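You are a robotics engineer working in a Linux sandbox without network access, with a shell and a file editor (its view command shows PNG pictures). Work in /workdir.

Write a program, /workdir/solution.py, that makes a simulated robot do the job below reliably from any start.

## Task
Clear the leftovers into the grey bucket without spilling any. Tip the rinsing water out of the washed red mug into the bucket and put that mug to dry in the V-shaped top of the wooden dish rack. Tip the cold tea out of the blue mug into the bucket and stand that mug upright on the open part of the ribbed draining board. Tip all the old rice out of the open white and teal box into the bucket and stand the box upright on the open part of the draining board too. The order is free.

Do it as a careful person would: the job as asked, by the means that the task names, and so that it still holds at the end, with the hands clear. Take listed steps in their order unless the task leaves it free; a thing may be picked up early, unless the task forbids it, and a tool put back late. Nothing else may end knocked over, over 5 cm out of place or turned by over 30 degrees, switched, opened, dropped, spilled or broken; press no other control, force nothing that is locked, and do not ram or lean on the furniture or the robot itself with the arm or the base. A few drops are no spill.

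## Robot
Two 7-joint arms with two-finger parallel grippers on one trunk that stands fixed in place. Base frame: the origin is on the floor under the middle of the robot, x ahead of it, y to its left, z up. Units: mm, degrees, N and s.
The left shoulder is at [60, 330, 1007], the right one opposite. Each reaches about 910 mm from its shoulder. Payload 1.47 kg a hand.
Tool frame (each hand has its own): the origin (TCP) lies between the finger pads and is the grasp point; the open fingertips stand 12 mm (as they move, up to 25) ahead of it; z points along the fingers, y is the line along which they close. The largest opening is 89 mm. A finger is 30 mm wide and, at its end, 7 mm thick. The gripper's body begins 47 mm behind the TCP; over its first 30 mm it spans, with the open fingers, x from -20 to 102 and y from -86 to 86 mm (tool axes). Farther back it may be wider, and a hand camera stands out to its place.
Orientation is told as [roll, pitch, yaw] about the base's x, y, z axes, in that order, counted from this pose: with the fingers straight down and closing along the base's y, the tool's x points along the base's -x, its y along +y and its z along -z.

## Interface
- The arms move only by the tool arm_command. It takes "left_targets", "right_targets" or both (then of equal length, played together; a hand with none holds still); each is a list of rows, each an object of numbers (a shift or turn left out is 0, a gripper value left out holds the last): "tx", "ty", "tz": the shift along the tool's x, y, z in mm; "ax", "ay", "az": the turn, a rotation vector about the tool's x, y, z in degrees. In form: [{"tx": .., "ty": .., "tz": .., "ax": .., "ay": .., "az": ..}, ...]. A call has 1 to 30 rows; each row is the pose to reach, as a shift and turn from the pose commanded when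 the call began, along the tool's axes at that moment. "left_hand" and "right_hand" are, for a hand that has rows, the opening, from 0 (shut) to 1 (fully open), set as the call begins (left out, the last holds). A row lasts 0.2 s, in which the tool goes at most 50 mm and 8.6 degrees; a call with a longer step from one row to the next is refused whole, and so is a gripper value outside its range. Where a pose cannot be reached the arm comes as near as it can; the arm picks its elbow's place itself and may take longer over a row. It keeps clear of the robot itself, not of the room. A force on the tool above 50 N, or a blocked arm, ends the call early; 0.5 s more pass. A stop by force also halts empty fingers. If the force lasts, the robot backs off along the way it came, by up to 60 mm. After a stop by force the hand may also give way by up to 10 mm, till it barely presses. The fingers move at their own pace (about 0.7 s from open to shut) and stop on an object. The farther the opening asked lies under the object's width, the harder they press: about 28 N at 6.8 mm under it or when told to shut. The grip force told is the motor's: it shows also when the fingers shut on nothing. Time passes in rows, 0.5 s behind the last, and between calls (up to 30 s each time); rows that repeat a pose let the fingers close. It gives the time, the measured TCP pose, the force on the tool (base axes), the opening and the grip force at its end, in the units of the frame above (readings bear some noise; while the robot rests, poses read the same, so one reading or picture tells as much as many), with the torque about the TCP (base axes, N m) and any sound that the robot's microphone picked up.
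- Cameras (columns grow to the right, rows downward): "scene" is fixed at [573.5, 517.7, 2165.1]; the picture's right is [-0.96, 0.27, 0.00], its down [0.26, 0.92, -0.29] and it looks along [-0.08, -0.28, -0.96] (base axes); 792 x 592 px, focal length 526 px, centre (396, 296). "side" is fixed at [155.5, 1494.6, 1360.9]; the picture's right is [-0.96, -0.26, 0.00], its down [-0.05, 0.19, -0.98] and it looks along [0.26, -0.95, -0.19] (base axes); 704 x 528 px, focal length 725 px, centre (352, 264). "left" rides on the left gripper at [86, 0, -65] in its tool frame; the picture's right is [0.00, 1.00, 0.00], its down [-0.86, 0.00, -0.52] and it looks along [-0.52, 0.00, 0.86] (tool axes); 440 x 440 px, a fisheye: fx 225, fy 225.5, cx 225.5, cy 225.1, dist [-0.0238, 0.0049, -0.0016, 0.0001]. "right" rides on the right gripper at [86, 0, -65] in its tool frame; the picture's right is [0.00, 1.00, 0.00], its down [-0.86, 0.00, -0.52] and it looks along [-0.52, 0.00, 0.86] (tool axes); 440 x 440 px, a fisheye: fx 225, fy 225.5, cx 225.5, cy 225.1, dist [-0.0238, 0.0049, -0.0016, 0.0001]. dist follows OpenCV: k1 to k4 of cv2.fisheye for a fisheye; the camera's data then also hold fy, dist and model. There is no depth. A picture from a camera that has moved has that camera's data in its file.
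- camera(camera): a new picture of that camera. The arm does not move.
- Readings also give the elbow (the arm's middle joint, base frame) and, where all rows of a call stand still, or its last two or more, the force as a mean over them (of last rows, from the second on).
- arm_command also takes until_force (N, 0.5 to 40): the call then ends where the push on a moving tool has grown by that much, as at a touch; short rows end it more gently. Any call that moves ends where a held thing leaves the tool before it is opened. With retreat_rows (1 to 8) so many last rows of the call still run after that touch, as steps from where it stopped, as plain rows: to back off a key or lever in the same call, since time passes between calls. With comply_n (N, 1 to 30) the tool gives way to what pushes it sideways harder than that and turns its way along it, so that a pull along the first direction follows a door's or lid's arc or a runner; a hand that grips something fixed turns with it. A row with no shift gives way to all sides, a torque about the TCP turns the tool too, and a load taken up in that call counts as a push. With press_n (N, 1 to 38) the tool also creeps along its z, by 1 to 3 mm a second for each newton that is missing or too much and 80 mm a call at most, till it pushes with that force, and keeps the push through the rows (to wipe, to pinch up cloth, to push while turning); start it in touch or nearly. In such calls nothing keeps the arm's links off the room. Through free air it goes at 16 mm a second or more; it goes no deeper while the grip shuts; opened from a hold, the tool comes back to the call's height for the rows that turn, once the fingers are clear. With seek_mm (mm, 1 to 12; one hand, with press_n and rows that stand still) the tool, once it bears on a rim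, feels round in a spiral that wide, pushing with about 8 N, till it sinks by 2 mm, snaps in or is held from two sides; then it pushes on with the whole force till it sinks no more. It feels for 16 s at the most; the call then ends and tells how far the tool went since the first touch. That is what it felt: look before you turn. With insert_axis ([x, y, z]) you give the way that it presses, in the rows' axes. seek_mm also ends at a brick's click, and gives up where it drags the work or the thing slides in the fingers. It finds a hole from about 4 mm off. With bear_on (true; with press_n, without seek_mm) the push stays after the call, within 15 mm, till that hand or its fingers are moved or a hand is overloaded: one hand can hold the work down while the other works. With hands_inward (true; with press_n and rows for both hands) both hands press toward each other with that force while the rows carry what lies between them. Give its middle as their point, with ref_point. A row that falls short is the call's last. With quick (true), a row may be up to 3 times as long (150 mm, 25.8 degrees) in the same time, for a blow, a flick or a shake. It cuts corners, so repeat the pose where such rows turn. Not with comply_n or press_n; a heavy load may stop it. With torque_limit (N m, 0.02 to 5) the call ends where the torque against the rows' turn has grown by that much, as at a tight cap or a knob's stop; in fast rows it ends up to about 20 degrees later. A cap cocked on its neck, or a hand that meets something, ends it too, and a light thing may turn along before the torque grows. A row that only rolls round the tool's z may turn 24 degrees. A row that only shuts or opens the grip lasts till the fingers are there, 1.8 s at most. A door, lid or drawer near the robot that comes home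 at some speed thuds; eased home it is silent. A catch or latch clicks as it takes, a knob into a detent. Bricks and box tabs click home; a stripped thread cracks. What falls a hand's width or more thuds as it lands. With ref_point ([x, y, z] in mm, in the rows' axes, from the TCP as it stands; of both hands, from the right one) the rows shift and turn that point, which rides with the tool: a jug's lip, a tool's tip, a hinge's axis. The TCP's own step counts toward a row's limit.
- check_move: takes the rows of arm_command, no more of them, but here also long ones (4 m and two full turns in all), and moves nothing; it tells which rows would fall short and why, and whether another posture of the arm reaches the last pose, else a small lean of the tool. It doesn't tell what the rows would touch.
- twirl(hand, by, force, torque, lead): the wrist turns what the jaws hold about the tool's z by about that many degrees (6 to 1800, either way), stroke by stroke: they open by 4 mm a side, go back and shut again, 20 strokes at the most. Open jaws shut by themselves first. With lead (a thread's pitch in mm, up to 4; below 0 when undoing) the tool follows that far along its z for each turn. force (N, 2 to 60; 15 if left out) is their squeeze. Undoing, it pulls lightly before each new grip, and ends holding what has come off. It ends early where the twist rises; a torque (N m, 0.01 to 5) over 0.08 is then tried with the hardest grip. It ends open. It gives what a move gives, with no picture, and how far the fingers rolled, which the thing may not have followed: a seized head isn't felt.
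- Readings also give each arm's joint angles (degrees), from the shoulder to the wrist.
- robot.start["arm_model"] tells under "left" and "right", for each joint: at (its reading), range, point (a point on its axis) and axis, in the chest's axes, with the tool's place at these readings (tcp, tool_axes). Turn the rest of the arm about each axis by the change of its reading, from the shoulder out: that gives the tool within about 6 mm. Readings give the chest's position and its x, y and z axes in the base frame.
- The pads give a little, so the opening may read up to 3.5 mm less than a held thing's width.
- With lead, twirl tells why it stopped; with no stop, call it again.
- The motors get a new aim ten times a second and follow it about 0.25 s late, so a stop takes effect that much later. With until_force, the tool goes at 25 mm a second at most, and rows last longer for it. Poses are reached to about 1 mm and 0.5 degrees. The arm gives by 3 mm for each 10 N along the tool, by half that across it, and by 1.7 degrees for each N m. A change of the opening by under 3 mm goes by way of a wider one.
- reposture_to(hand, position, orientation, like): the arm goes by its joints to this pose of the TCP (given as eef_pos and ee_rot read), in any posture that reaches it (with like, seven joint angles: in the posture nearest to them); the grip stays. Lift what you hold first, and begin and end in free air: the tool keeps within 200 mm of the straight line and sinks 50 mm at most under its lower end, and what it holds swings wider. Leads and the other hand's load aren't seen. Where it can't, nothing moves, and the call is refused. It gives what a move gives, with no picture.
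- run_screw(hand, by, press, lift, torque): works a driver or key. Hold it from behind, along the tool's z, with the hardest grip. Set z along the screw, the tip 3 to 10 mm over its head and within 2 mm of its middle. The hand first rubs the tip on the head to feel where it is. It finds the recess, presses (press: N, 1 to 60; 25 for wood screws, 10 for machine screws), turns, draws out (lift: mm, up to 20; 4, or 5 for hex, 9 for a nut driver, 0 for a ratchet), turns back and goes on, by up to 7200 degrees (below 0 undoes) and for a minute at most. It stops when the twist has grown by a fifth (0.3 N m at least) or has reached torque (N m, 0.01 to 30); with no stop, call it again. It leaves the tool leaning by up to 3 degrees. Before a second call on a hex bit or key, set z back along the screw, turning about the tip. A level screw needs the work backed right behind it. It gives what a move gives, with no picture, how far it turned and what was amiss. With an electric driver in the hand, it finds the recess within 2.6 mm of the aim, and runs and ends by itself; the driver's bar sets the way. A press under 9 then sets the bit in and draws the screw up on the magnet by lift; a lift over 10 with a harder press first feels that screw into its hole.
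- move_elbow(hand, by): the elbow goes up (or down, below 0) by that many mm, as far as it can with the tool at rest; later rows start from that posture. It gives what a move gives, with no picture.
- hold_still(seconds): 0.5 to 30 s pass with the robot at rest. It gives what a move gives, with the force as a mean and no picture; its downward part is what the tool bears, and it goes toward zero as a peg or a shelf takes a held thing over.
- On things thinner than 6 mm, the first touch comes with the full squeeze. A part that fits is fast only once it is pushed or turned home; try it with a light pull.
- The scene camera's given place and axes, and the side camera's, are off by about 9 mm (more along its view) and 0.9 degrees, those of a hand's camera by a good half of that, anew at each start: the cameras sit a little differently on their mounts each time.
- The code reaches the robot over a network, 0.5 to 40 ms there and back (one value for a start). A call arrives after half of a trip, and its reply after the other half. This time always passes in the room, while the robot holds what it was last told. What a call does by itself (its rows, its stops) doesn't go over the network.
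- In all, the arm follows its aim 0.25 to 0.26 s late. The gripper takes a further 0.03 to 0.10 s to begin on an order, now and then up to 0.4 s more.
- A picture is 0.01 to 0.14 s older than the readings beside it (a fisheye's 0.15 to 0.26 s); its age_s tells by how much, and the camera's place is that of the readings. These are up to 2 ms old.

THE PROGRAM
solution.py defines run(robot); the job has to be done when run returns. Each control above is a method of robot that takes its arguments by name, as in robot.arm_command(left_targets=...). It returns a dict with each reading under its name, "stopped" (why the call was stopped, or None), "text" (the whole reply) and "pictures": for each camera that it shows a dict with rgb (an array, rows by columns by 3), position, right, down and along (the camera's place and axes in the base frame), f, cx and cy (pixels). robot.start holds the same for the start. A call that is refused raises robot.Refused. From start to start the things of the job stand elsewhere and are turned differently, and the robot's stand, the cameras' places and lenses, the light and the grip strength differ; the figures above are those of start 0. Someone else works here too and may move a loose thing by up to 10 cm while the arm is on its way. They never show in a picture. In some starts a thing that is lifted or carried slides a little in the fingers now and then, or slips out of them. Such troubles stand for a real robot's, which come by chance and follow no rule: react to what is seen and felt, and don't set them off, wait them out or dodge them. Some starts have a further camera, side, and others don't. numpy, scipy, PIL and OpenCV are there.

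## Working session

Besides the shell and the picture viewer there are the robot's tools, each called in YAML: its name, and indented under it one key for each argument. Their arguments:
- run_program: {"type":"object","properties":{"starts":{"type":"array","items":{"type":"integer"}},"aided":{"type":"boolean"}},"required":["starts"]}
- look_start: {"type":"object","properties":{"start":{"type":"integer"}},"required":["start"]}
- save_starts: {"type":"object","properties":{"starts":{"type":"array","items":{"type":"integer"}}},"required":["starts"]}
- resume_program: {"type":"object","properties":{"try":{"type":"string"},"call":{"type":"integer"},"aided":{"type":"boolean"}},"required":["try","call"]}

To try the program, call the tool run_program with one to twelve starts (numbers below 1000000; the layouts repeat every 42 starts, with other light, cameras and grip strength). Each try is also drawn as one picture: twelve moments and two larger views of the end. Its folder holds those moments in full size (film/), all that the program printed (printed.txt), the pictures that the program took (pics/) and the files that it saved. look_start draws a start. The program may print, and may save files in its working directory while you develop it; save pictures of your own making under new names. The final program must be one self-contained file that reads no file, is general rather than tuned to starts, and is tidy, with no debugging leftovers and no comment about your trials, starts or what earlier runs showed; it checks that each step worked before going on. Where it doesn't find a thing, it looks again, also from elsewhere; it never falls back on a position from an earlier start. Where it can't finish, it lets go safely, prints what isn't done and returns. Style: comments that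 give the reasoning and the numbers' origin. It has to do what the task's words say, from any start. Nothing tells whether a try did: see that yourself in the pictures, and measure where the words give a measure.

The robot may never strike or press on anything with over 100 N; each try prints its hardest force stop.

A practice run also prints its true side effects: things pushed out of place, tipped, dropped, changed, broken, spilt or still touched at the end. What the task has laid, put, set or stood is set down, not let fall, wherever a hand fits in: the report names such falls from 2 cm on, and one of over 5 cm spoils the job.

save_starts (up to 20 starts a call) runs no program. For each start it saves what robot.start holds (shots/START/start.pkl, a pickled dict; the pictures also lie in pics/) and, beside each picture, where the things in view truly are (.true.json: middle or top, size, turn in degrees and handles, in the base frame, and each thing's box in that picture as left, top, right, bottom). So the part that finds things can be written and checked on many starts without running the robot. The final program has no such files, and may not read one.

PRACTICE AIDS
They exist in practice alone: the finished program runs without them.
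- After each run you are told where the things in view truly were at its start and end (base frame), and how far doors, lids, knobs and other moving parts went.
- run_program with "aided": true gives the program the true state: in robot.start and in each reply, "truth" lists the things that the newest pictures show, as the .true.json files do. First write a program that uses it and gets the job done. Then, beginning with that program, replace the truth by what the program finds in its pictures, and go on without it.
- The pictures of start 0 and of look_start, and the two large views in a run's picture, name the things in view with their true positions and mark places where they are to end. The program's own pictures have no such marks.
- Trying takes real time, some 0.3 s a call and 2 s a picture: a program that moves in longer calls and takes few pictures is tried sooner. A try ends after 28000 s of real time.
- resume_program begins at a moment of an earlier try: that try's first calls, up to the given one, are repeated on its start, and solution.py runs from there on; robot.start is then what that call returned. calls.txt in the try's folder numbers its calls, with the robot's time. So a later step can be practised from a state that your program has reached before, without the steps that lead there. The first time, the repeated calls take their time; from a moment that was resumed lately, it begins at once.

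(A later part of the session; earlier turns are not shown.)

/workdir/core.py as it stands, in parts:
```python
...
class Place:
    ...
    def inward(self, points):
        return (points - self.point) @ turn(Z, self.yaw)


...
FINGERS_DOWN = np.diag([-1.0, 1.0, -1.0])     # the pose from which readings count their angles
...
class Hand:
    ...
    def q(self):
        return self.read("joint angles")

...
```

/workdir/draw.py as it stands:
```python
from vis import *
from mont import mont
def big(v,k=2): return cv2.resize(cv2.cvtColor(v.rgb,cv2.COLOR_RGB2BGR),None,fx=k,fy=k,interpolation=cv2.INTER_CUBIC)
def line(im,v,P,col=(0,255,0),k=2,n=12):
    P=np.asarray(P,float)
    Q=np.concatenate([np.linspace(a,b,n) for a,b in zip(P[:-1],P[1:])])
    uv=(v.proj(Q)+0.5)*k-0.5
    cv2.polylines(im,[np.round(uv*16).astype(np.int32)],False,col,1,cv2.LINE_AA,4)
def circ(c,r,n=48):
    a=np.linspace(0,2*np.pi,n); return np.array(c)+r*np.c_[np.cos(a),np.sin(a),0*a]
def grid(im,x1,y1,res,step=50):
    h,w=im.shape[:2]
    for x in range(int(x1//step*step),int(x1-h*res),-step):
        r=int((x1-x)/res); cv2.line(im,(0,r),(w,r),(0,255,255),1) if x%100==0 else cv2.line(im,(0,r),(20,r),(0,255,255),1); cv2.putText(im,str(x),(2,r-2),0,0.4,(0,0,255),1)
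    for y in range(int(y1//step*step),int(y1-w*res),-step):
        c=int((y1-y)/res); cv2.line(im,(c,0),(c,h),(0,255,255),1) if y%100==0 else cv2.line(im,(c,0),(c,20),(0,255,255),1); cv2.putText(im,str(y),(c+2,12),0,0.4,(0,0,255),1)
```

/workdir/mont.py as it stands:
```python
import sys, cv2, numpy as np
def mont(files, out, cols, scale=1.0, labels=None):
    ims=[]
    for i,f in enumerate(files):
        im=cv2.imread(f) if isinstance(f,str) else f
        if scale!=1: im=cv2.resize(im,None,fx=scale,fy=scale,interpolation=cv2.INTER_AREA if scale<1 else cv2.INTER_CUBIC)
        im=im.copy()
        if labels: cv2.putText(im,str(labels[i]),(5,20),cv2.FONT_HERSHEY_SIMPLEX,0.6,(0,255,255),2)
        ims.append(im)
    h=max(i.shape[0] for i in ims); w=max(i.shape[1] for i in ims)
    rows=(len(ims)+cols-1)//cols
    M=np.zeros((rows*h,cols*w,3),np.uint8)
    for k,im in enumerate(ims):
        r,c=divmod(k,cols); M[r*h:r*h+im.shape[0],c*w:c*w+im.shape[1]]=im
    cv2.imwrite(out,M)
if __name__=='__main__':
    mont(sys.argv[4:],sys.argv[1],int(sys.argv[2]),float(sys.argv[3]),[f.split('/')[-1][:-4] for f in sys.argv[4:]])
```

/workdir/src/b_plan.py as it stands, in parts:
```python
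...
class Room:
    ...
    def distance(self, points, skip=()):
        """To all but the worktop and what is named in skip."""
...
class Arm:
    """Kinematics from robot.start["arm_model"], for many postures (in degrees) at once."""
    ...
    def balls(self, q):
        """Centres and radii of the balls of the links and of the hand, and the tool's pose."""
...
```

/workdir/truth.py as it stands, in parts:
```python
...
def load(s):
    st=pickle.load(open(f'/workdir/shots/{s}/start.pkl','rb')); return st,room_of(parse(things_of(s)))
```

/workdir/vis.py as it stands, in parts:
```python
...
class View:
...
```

View /workdir/v/a.png

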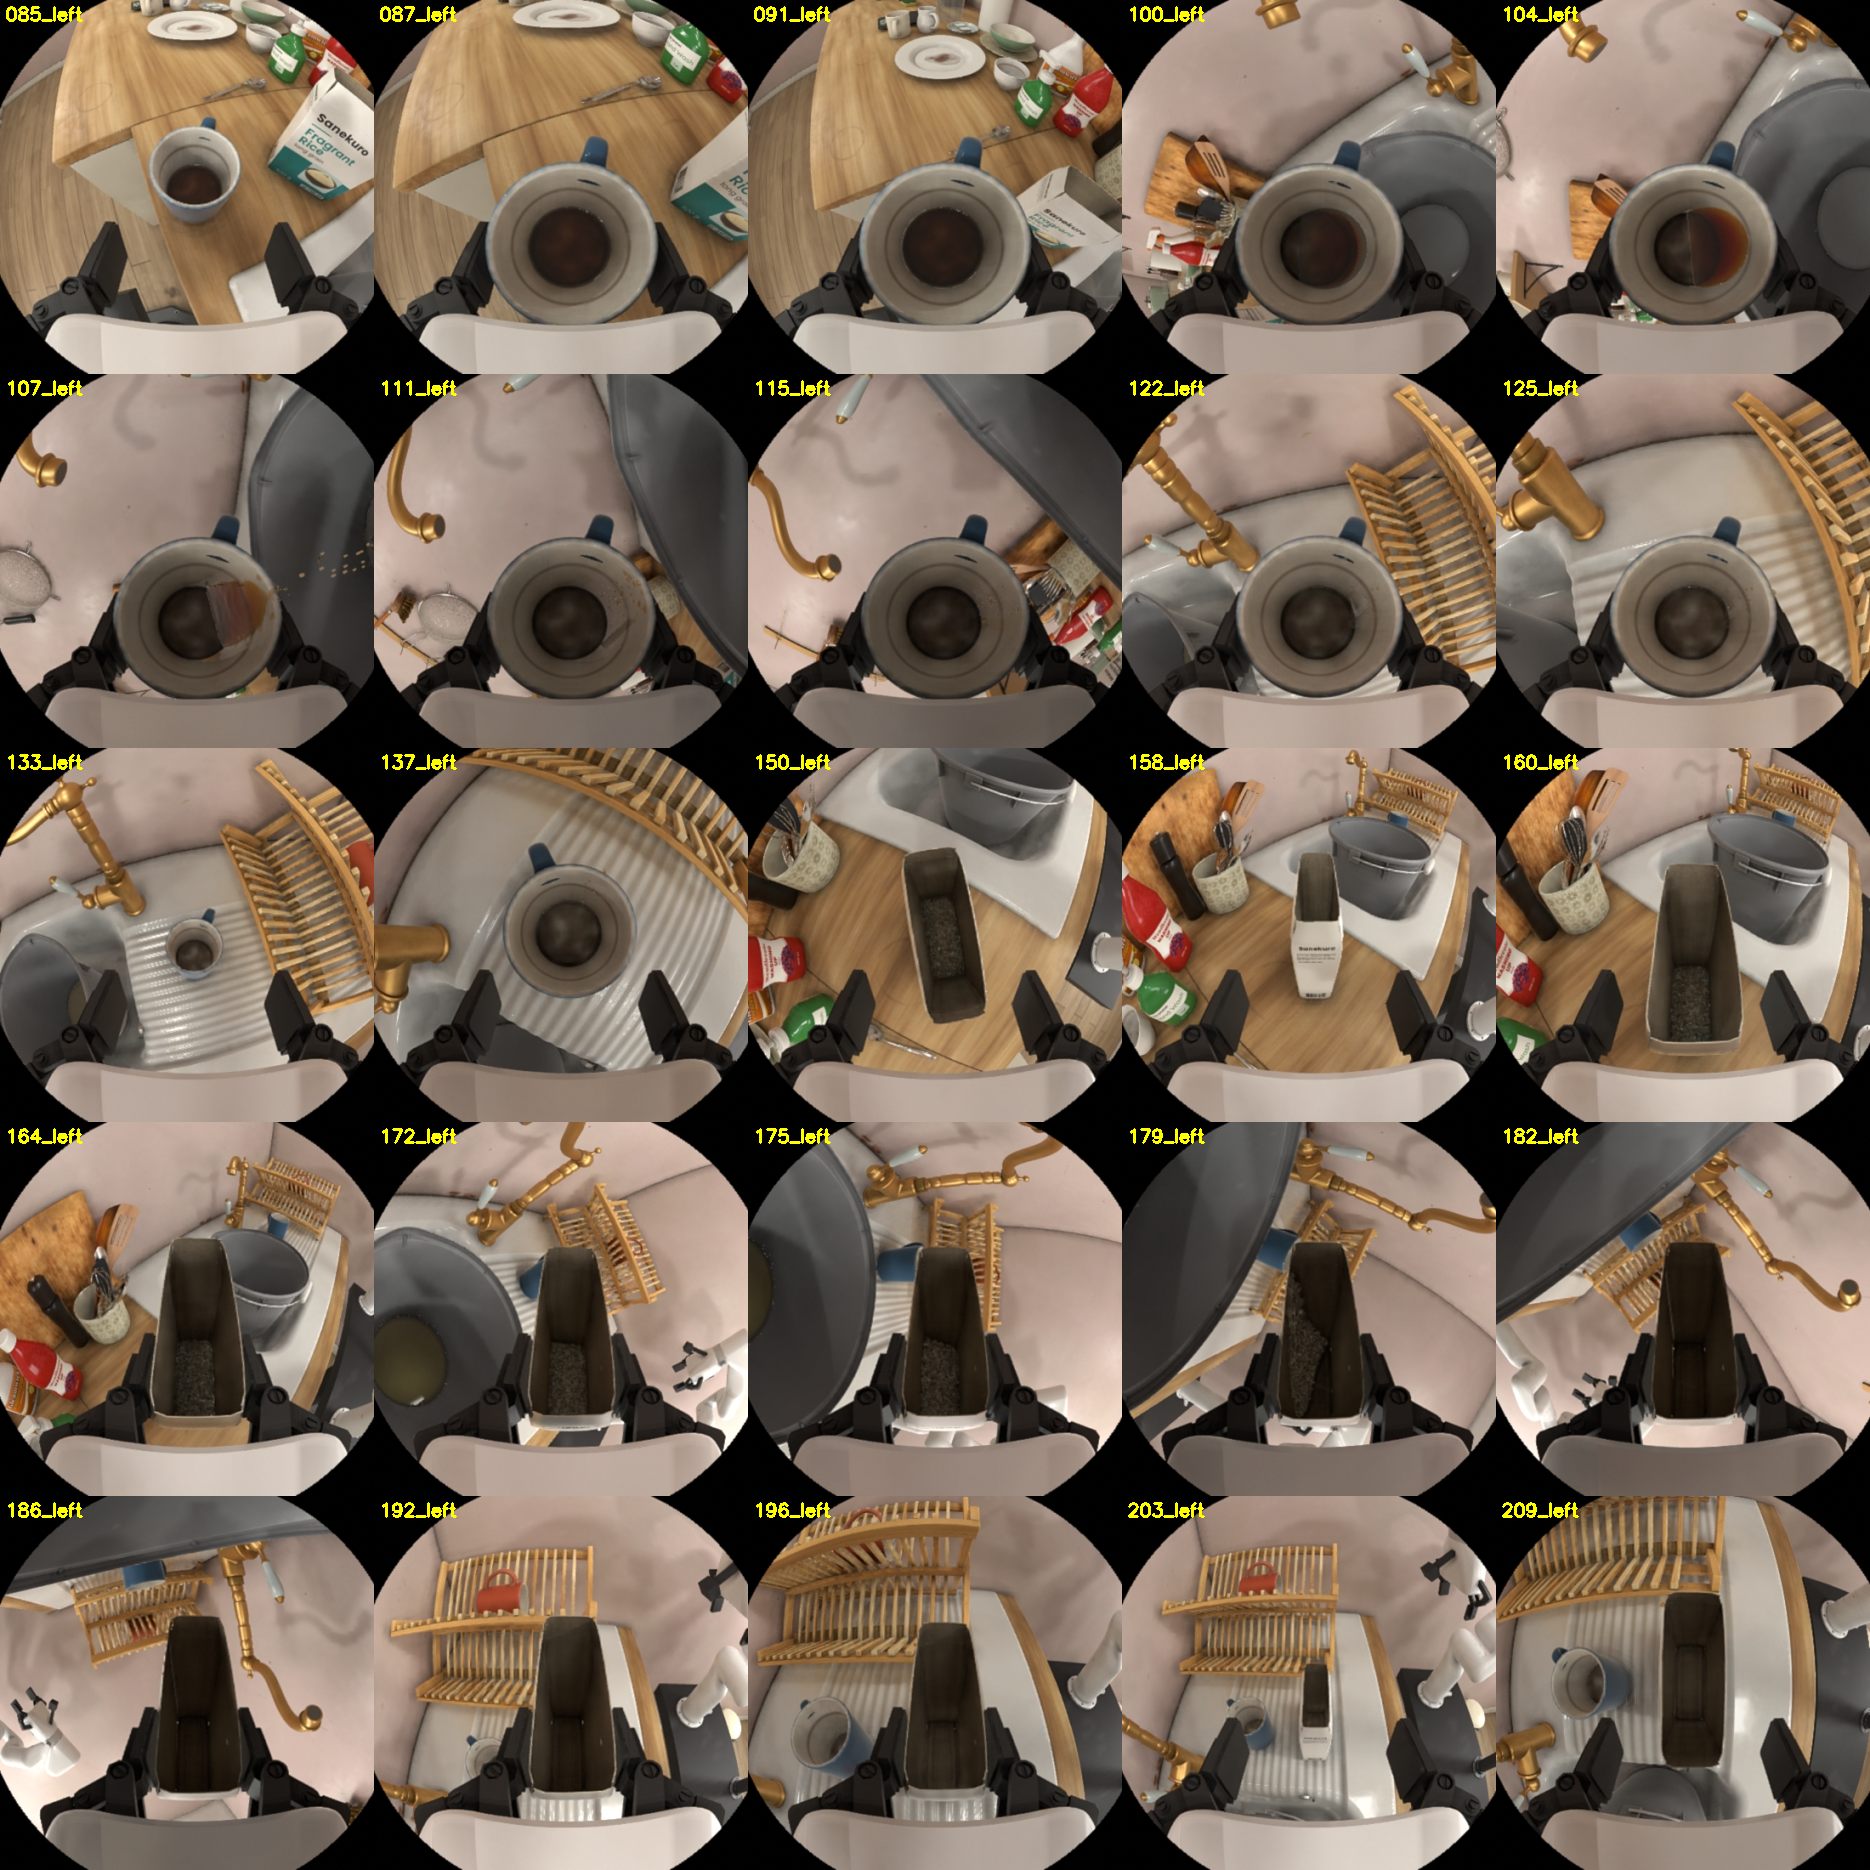

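```bash
cd /workdir
cat > t2.py <<'E'
from truth import *
from vis import *
np.set_printoptions(precision=0,suppress=True,linewidth=200)
for s in range(32):
    st,room=load(s); out=f'{s:2d}'
    for h in ('left','right'):
        arm=Arm(st,h); q=np.array(st[h+'_joint angles']); c,r,tcp,tool=arm.balls(q[None])
        pic=st['pictures'][h]; ax=Rotation.from_euler('xyz',st[h+'_ee_rot'],degrees=True).as_matrix()@FINGERS_DOWN
        cam=(np.array(pic['position'])-st[h+'_eef_pos'])@ax
        out+=f" {np.array(st[h+'_eef_pos'])} {q} gap {(room.distance(c[0,4:])-r[4:]).min():.0f} cam{cam}"
    out+=' '+str(room.sink.inward(room.things[1].place.point)[:2])+str(room.sink.inward(room.things[2].place.point)[:2])+str(room.sink.inward(room.things[0].place.point)[:2])
    print(out)
E
python3 t2.py
```

```text
 0 [ 306.  245. 1253.] [  66.  -34.  -23.   94.  -14.  117. -140.] gap 217 cam[ 87.   1. -63.] [ 327. -452. 1253.] [-39. -24.   9.  91.   4. 113. 151.] gap 45 cam[ 86.  -1. -65.] [221. 196.][ 84. 123.][ 339. -530.]
 1 [ 292.  132. 1318.] [  41.  -12.   -0.   67.   -0.  125. -139.] gap 149 cam[ 86.  -0. -63.] [ 308.  -88. 1275.] [  44.  -11.    0.   76.   -0.  115. -136.] gap 142 cam[ 85.   1. -66.] [232. 127.][31. 62.][ 255. -625.]
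 2 [ 348.  180. 1253.] [  71.  -22.  -28.   86.  -11.  113. -140.] gap 219 cam[ 86.  -0. -63.] [ 309.  -85. 1253.] [  39.  -14.    4.   82.    1.  111. -136.] gap 137 cam[ 86.   1. -65.] [245. 103.][ 91. 142.][ 253. -547.]
 3 [ 358.  159. 1253.] [  66.  -17.  -26.   84.   -8.  112. -142.] gap 204 cam[ 87.   0. -63.] [ 303. -106. 1289.] [  40.  -12.    2.   74.    1.  118. -138.] gap 142 cam[ 86.  -1. -65.] [152. 125.][247.  71.][ 298. -573.]
 4 [ 286.  268. 1253.] [  67.  -39.  -22.   96.  -16.  120. -139.] gap 218 cam[ 87.   0. -63.] [ 388.  -54. 1280.] [  34.    8.    8.   52.   -1.  120. -139.] gap 152 cam[ 85.  -0. -65.] [219. 155.][ 72. 139.][ 226. -599.]
 5 [ 312.  236. 1288.] [  71.  -28.  -26.   82.  -14.  123. -140.] gap 224 cam[ 86.   0. -64.] [ 316. -473. 1253.] [-54. -25.  15.  91.   7. 113. 142.] gap 24 cam[ 86.  -1. -65.] [196. 107.][72. 56.][ 301. -634.]
 6 [ 245.  206. 1312.] [  48.  -27.   -7.   80.   -4.  127. -140.] gap 159 cam[ 86.  -0. -64.] [ 320.  -11. 1253.] [  45.   -1.    5.   70.    0.  112. -129.] gap 125 cam[ 86.   1. -65.] [206. 155.][  3. 149.][ 305. -511.]
 7 [ 252.  198. 1330.] [  49.  -22.   -7.   72.   -4.  130. -140.] gap 156 cam[ 86.  -0. -64.] [ 406. -532. 1253.] [-33.  -4.   2.  72.   0. 111. 150.] gap 15 cam[ 85.   1. -65.] [249.  86.][ 10. 132.][ 328. -553.]
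 8 [ 304.  247. 1253.] [  76.  -37.  -26.   94.  -18.  119. -135.] gap 230 cam[ 86.  -0. -63.] [ 319.  -23. 1273.] [  46.    0.    4.   64.    0.  116. -130.] gap 128 cam[ 86.   1. -65.] [252. 196.][ 53. 134.][ 163. -577.]
 9 [ 292.  260. 1298.] [  82.  -34.  -28.   81.  -19.  128. -134.] gap 231 cam[ 87.   0. -64.] [ 320.  -16. 1253.] [  45.   -2.    5.   70.    0.  112. -130.] gap 126 cam[ 85.  -1. -65.] [172.  84.][ -8. 219.][ 281. -493.]
10 [ 312.  237. 1253.] [  68.  -33.  -24.   93.  -15.  117. -139.] gap 220 cam[ 87.   0. -64.] [ 388.  -53. 1253.] [  34.    3.    6.   65.   -0.  112. -140.] gap 148 cam[ 85.  -0. -66.] [148. 177.][ 41. 122.][ 280. -603.]
11 [ 239.  214. 1341.] [  60.  -23.  -12.   69.   -7.  134. -136.] gap 152 cam[ 86.  -0. -64.] [ 316.  -54. 1253.] [  42.   -9.    4.   78.    1.  111. -133.] gap 132 cam[ 86.   1. -66.] [ 22. 199.][167.  99.][ 179. -633.]
12 [ 266.  180. 1305.] [  50.  -23.   -8.   79.   -4.  124. -139.] gap 165 cam[ 87.  -0. -64.] [ 307.  -92. 1281.] [  42.  -11.    2.   74.    0.  117. -136.] gap 141 cam[ 85.   0. -65.] [23. 27.][ 93. 174.][ 246. -632.]
13 [ 296.  257. 1253.] [  61.  -36.  -20.   96.  -13.  118. -142.] gap 212 cam[ 86.   0. -64.] [ 312.  -74. 1253.] [  40.  -12.    4.   81.    1.  111. -136.] gap 135 cam[ 87.  -1. -65.] [177. 112.][16. 94.][ 244. -516.]
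14 [ 314.  234. 1253.] [  74.  -34.  -27.   93.  -16.  117. -136.] gap 222 cam[ 87.   0. -64.] [ 316.  -55. 1284.] [  41.   -4.    5.   66.    0.  118. -133.] gap 133 cam[ 86.  -1. -65.] [139.  98.][10. 97.][ 184. -538.]
15 [ 274.  279. 1309.] [  73.  -34.  -24.   80.  -17.  130. -138.] gap 187 cam[ 86.   0. -63.] [ 320.  -19. 1253.] [  44.   -3.    6.   71.    0.  112. -130.] gap 126 cam[ 88.   0. -65.] [258. 144.][-6. 76.][ 157. -590.]
16 [ 307.  244. 1253.] [  61.  -33.  -21.   94.  -13.  116. -142.] gap 213 cam[ 86.   0. -63.] [ 320.   -4. 1253.] [  47.    0.    5.   68.    0.  112. -129.] gap 124 cam[ 87.  -1. -65.] [157. 153.][ 14. 153.][ 220. -572.]
17 [ 350.  366. 1253.] [-62. -31.  30.  90.  16. 116. 152.] gap 82 cam[ 86.   1. -64.] [ 320.   10. 1253.] [  48.    2.    5.   65.   -0.  112. -127.] gap 123 cam[ 87.  -1. -65.] [269. 195.][ 56. 112.][ 320. -527.]
18 [ 213.  240. 1328.] [  56.  -31.   -9.   77.   -7.  133. -136.] gap 154 cam[ 86.   0. -63.] [ 320.    4. 1253.] [  48.    2.    5.   66.   -0.  112. -128.] gap 123 cam[ 88.   0. -65.] [163. 185.][ 24. 196.][ 157. -610.]
19 [ 262.  184. 1329.] [  54.  -20.  -10.   70.   -4.  129. -138.] gap 159 cam[ 87.  -0. -64.] [ 461.  -34. 1252.] [  29.   30.   22.   25.  -13.  126. -139.] gap 154 cam[ 86.   1. -65.] [171.  89.][  4. 115.][ 279. -540.]
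20 [ 272.  169. 1253.] [  54.  -29.   -9.   94.   -5.  114. -136.] gap 169 cam[ 87.   0. -64.] [ 318.  -43. 1299.] [  64.    2.  -16.   56.    1.  122. -132.] gap 130 cam[ 86.  -1. -65.] [248. 162.][ 29. 131.][ 278. -604.]
21 [ 275.  279. 1253.] [  64.  -41.  -20.   98.  -15.  121. -140.] gap 215 cam[ 87.   0. -64.] [ 388.  -52. 1253.] [  46.    3.   -6.   65.    0.  112. -140.] gap 145 cam[ 86.  -1. -65.] [250.  64.][149.  96.][ 327. -499.]
22 [ 258.  190. 1310.] [  56.  -24.  -11.   78.   -6.  126. -137.] gap 162 cam[ 87.  -1. -63.] [ 319.  -29. 1253.] [  43.   -4.    6.   73.    0.  111. -131.] gap 127 cam[ 86.   1. -65.] [196. 126.][  8. 110.][ 236. -533.]
23 [ 292.  261. 1253.] [  68.  -38.  -23.   96.  -16.  119. -138.] gap 213 cam[ 86.  -0. -63.] [ 320.  -10. 1253.] [  46.   -1.    5.   69.    0.  112. -129.] gap 125 cam[ 87.   1. -65.] [234. 111.][22. 84.][ 174. -632.]
24 [ 310.  240. 1253.] [  82.  -38.  -29.   93.  -20.  120. -132.] gap 154 cam[ 86.   0. -63.] [ 308.  -90. 1275.] [  39.  -12.    4.   76.    1.  115. -137.] gap 139 cam[ 87.  -0. -65.] [228.  56.][-8. 85.][ 317. -588.]
25 [ 278.  159. 1294.] [  48.  -21.   -6.   80.   -3.  121. -139.] gap 165 cam[ 86.   1. -63.] [ 309.  -84. 1284.] [  39.   -9.    4.   72.    1.  117. -136.] gap 138 cam[ 87.  -1. -65.] [259. 113.][82. 73.][ 194. -522.]
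26 [ 232.  221. 1327.] [  55.  -27.  -10.   76.   -6.  131. -138.] gap 154 cam[ 86.   1. -64.] [ 320.  -17. 1253.] [  45.   -2.    5.   71.    0.  112. -130.] gap 126 cam[ 87.  -1. -65.] [140. 166.][-20. 199.][ 205. -519.]
27 [ 302.  250. 1297.] [  78.  -31.  -28.   81.  -18.  126. -137.] gap 232 cam[ 87.   1. -63.] [ 316.  -51. 1273.] [  42.   -5.    5.   70.    0.  115. -133.] gap 132 cam[ 86.  -1. -65.] [225. 183.][59. 37.][ 216. -554.]
28 [ 235.  218. 1344.] [  55.  -23.  -10.   68.   -6.  134. -138.] gap 151 cam[ 86.   0. -63.] [ 320.  -18. 1253.] [  45.   -2.    5.   71.    0.  112. -130.] gap 126 cam[ 87.  -1. -65.] [251.  58.][126. 109.][ 339. -560.]
29 [ 259.  188. 1310.] [  57.  -24.  -11.   78.   -6.  125. -137.] gap 162 cam[ 86.   0. -64.] [ 388.  -53. 1253.] [  31.    3.   10.   65.   -1.  112. -139.] gap 148 cam[ 87.  -1. -65.] [151.  93.][-24. 202.][ 300. -576.]
30 [ 303.  248. 1253.] [  62.  -34.  -21.   95.  -13.  117. -142.] gap 213 cam[ 87.  -0. -63.] [ 318.  -38. 1253.] [  43.   -6.    5.   75.    0.  111. -132.] gap 128 cam[ 85.   0. -65.] [140.  96.][243.  97.][ 278. -498.]
31 [ 248.  203. 1338.] [  48.  -21.   -7.   69.   -4.  132. -141.] gap 153 cam[ 86.   0. -63.] [ 328. -451. 1253.] [-38. -24.   9.  91.   4. 113. 151.] gap 46 cam[ 88.  -0. -65.] [240. 176.][ 99. 141.][ 261. -521.]
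```

```bash
cd /workdir; cat > t2.py <<'E'
from truth import *
from draw import *
ims=[]
for s in (0,1,2,19,5,8):
    st,room=load(s)
    for h in ('left','right'):
        v=View(st['pictures'][h]); ax=Rotation.from_euler('xyz',st[h+'_ee_rot'],degrees=True).as_matrix()@FINGERS_DOWN
        T=lambda P: np.array(P,float)@ax.T+st[h+'_eef_pos']
        im=big(v,3)
        for sg in (1,-1):
            line(im,v,T([(15,44.5*sg,-20),(15,44.5*sg,12),(-15,44.5*sg,12),(-15,44.5*sg,-20)]),k=3)
            line(im,v,T([(15,44.5*sg,12),(15,51.5*sg,12),(15,57*sg,-20)]),k=3)
        ims.append(im[3*240:,3*20:3*420])
mont(ims,'v/a.png',3,0.52)
cv2.imwrite('v/b.png',ims[7])
E
python3 t2.py
```

```text
(no output)
```

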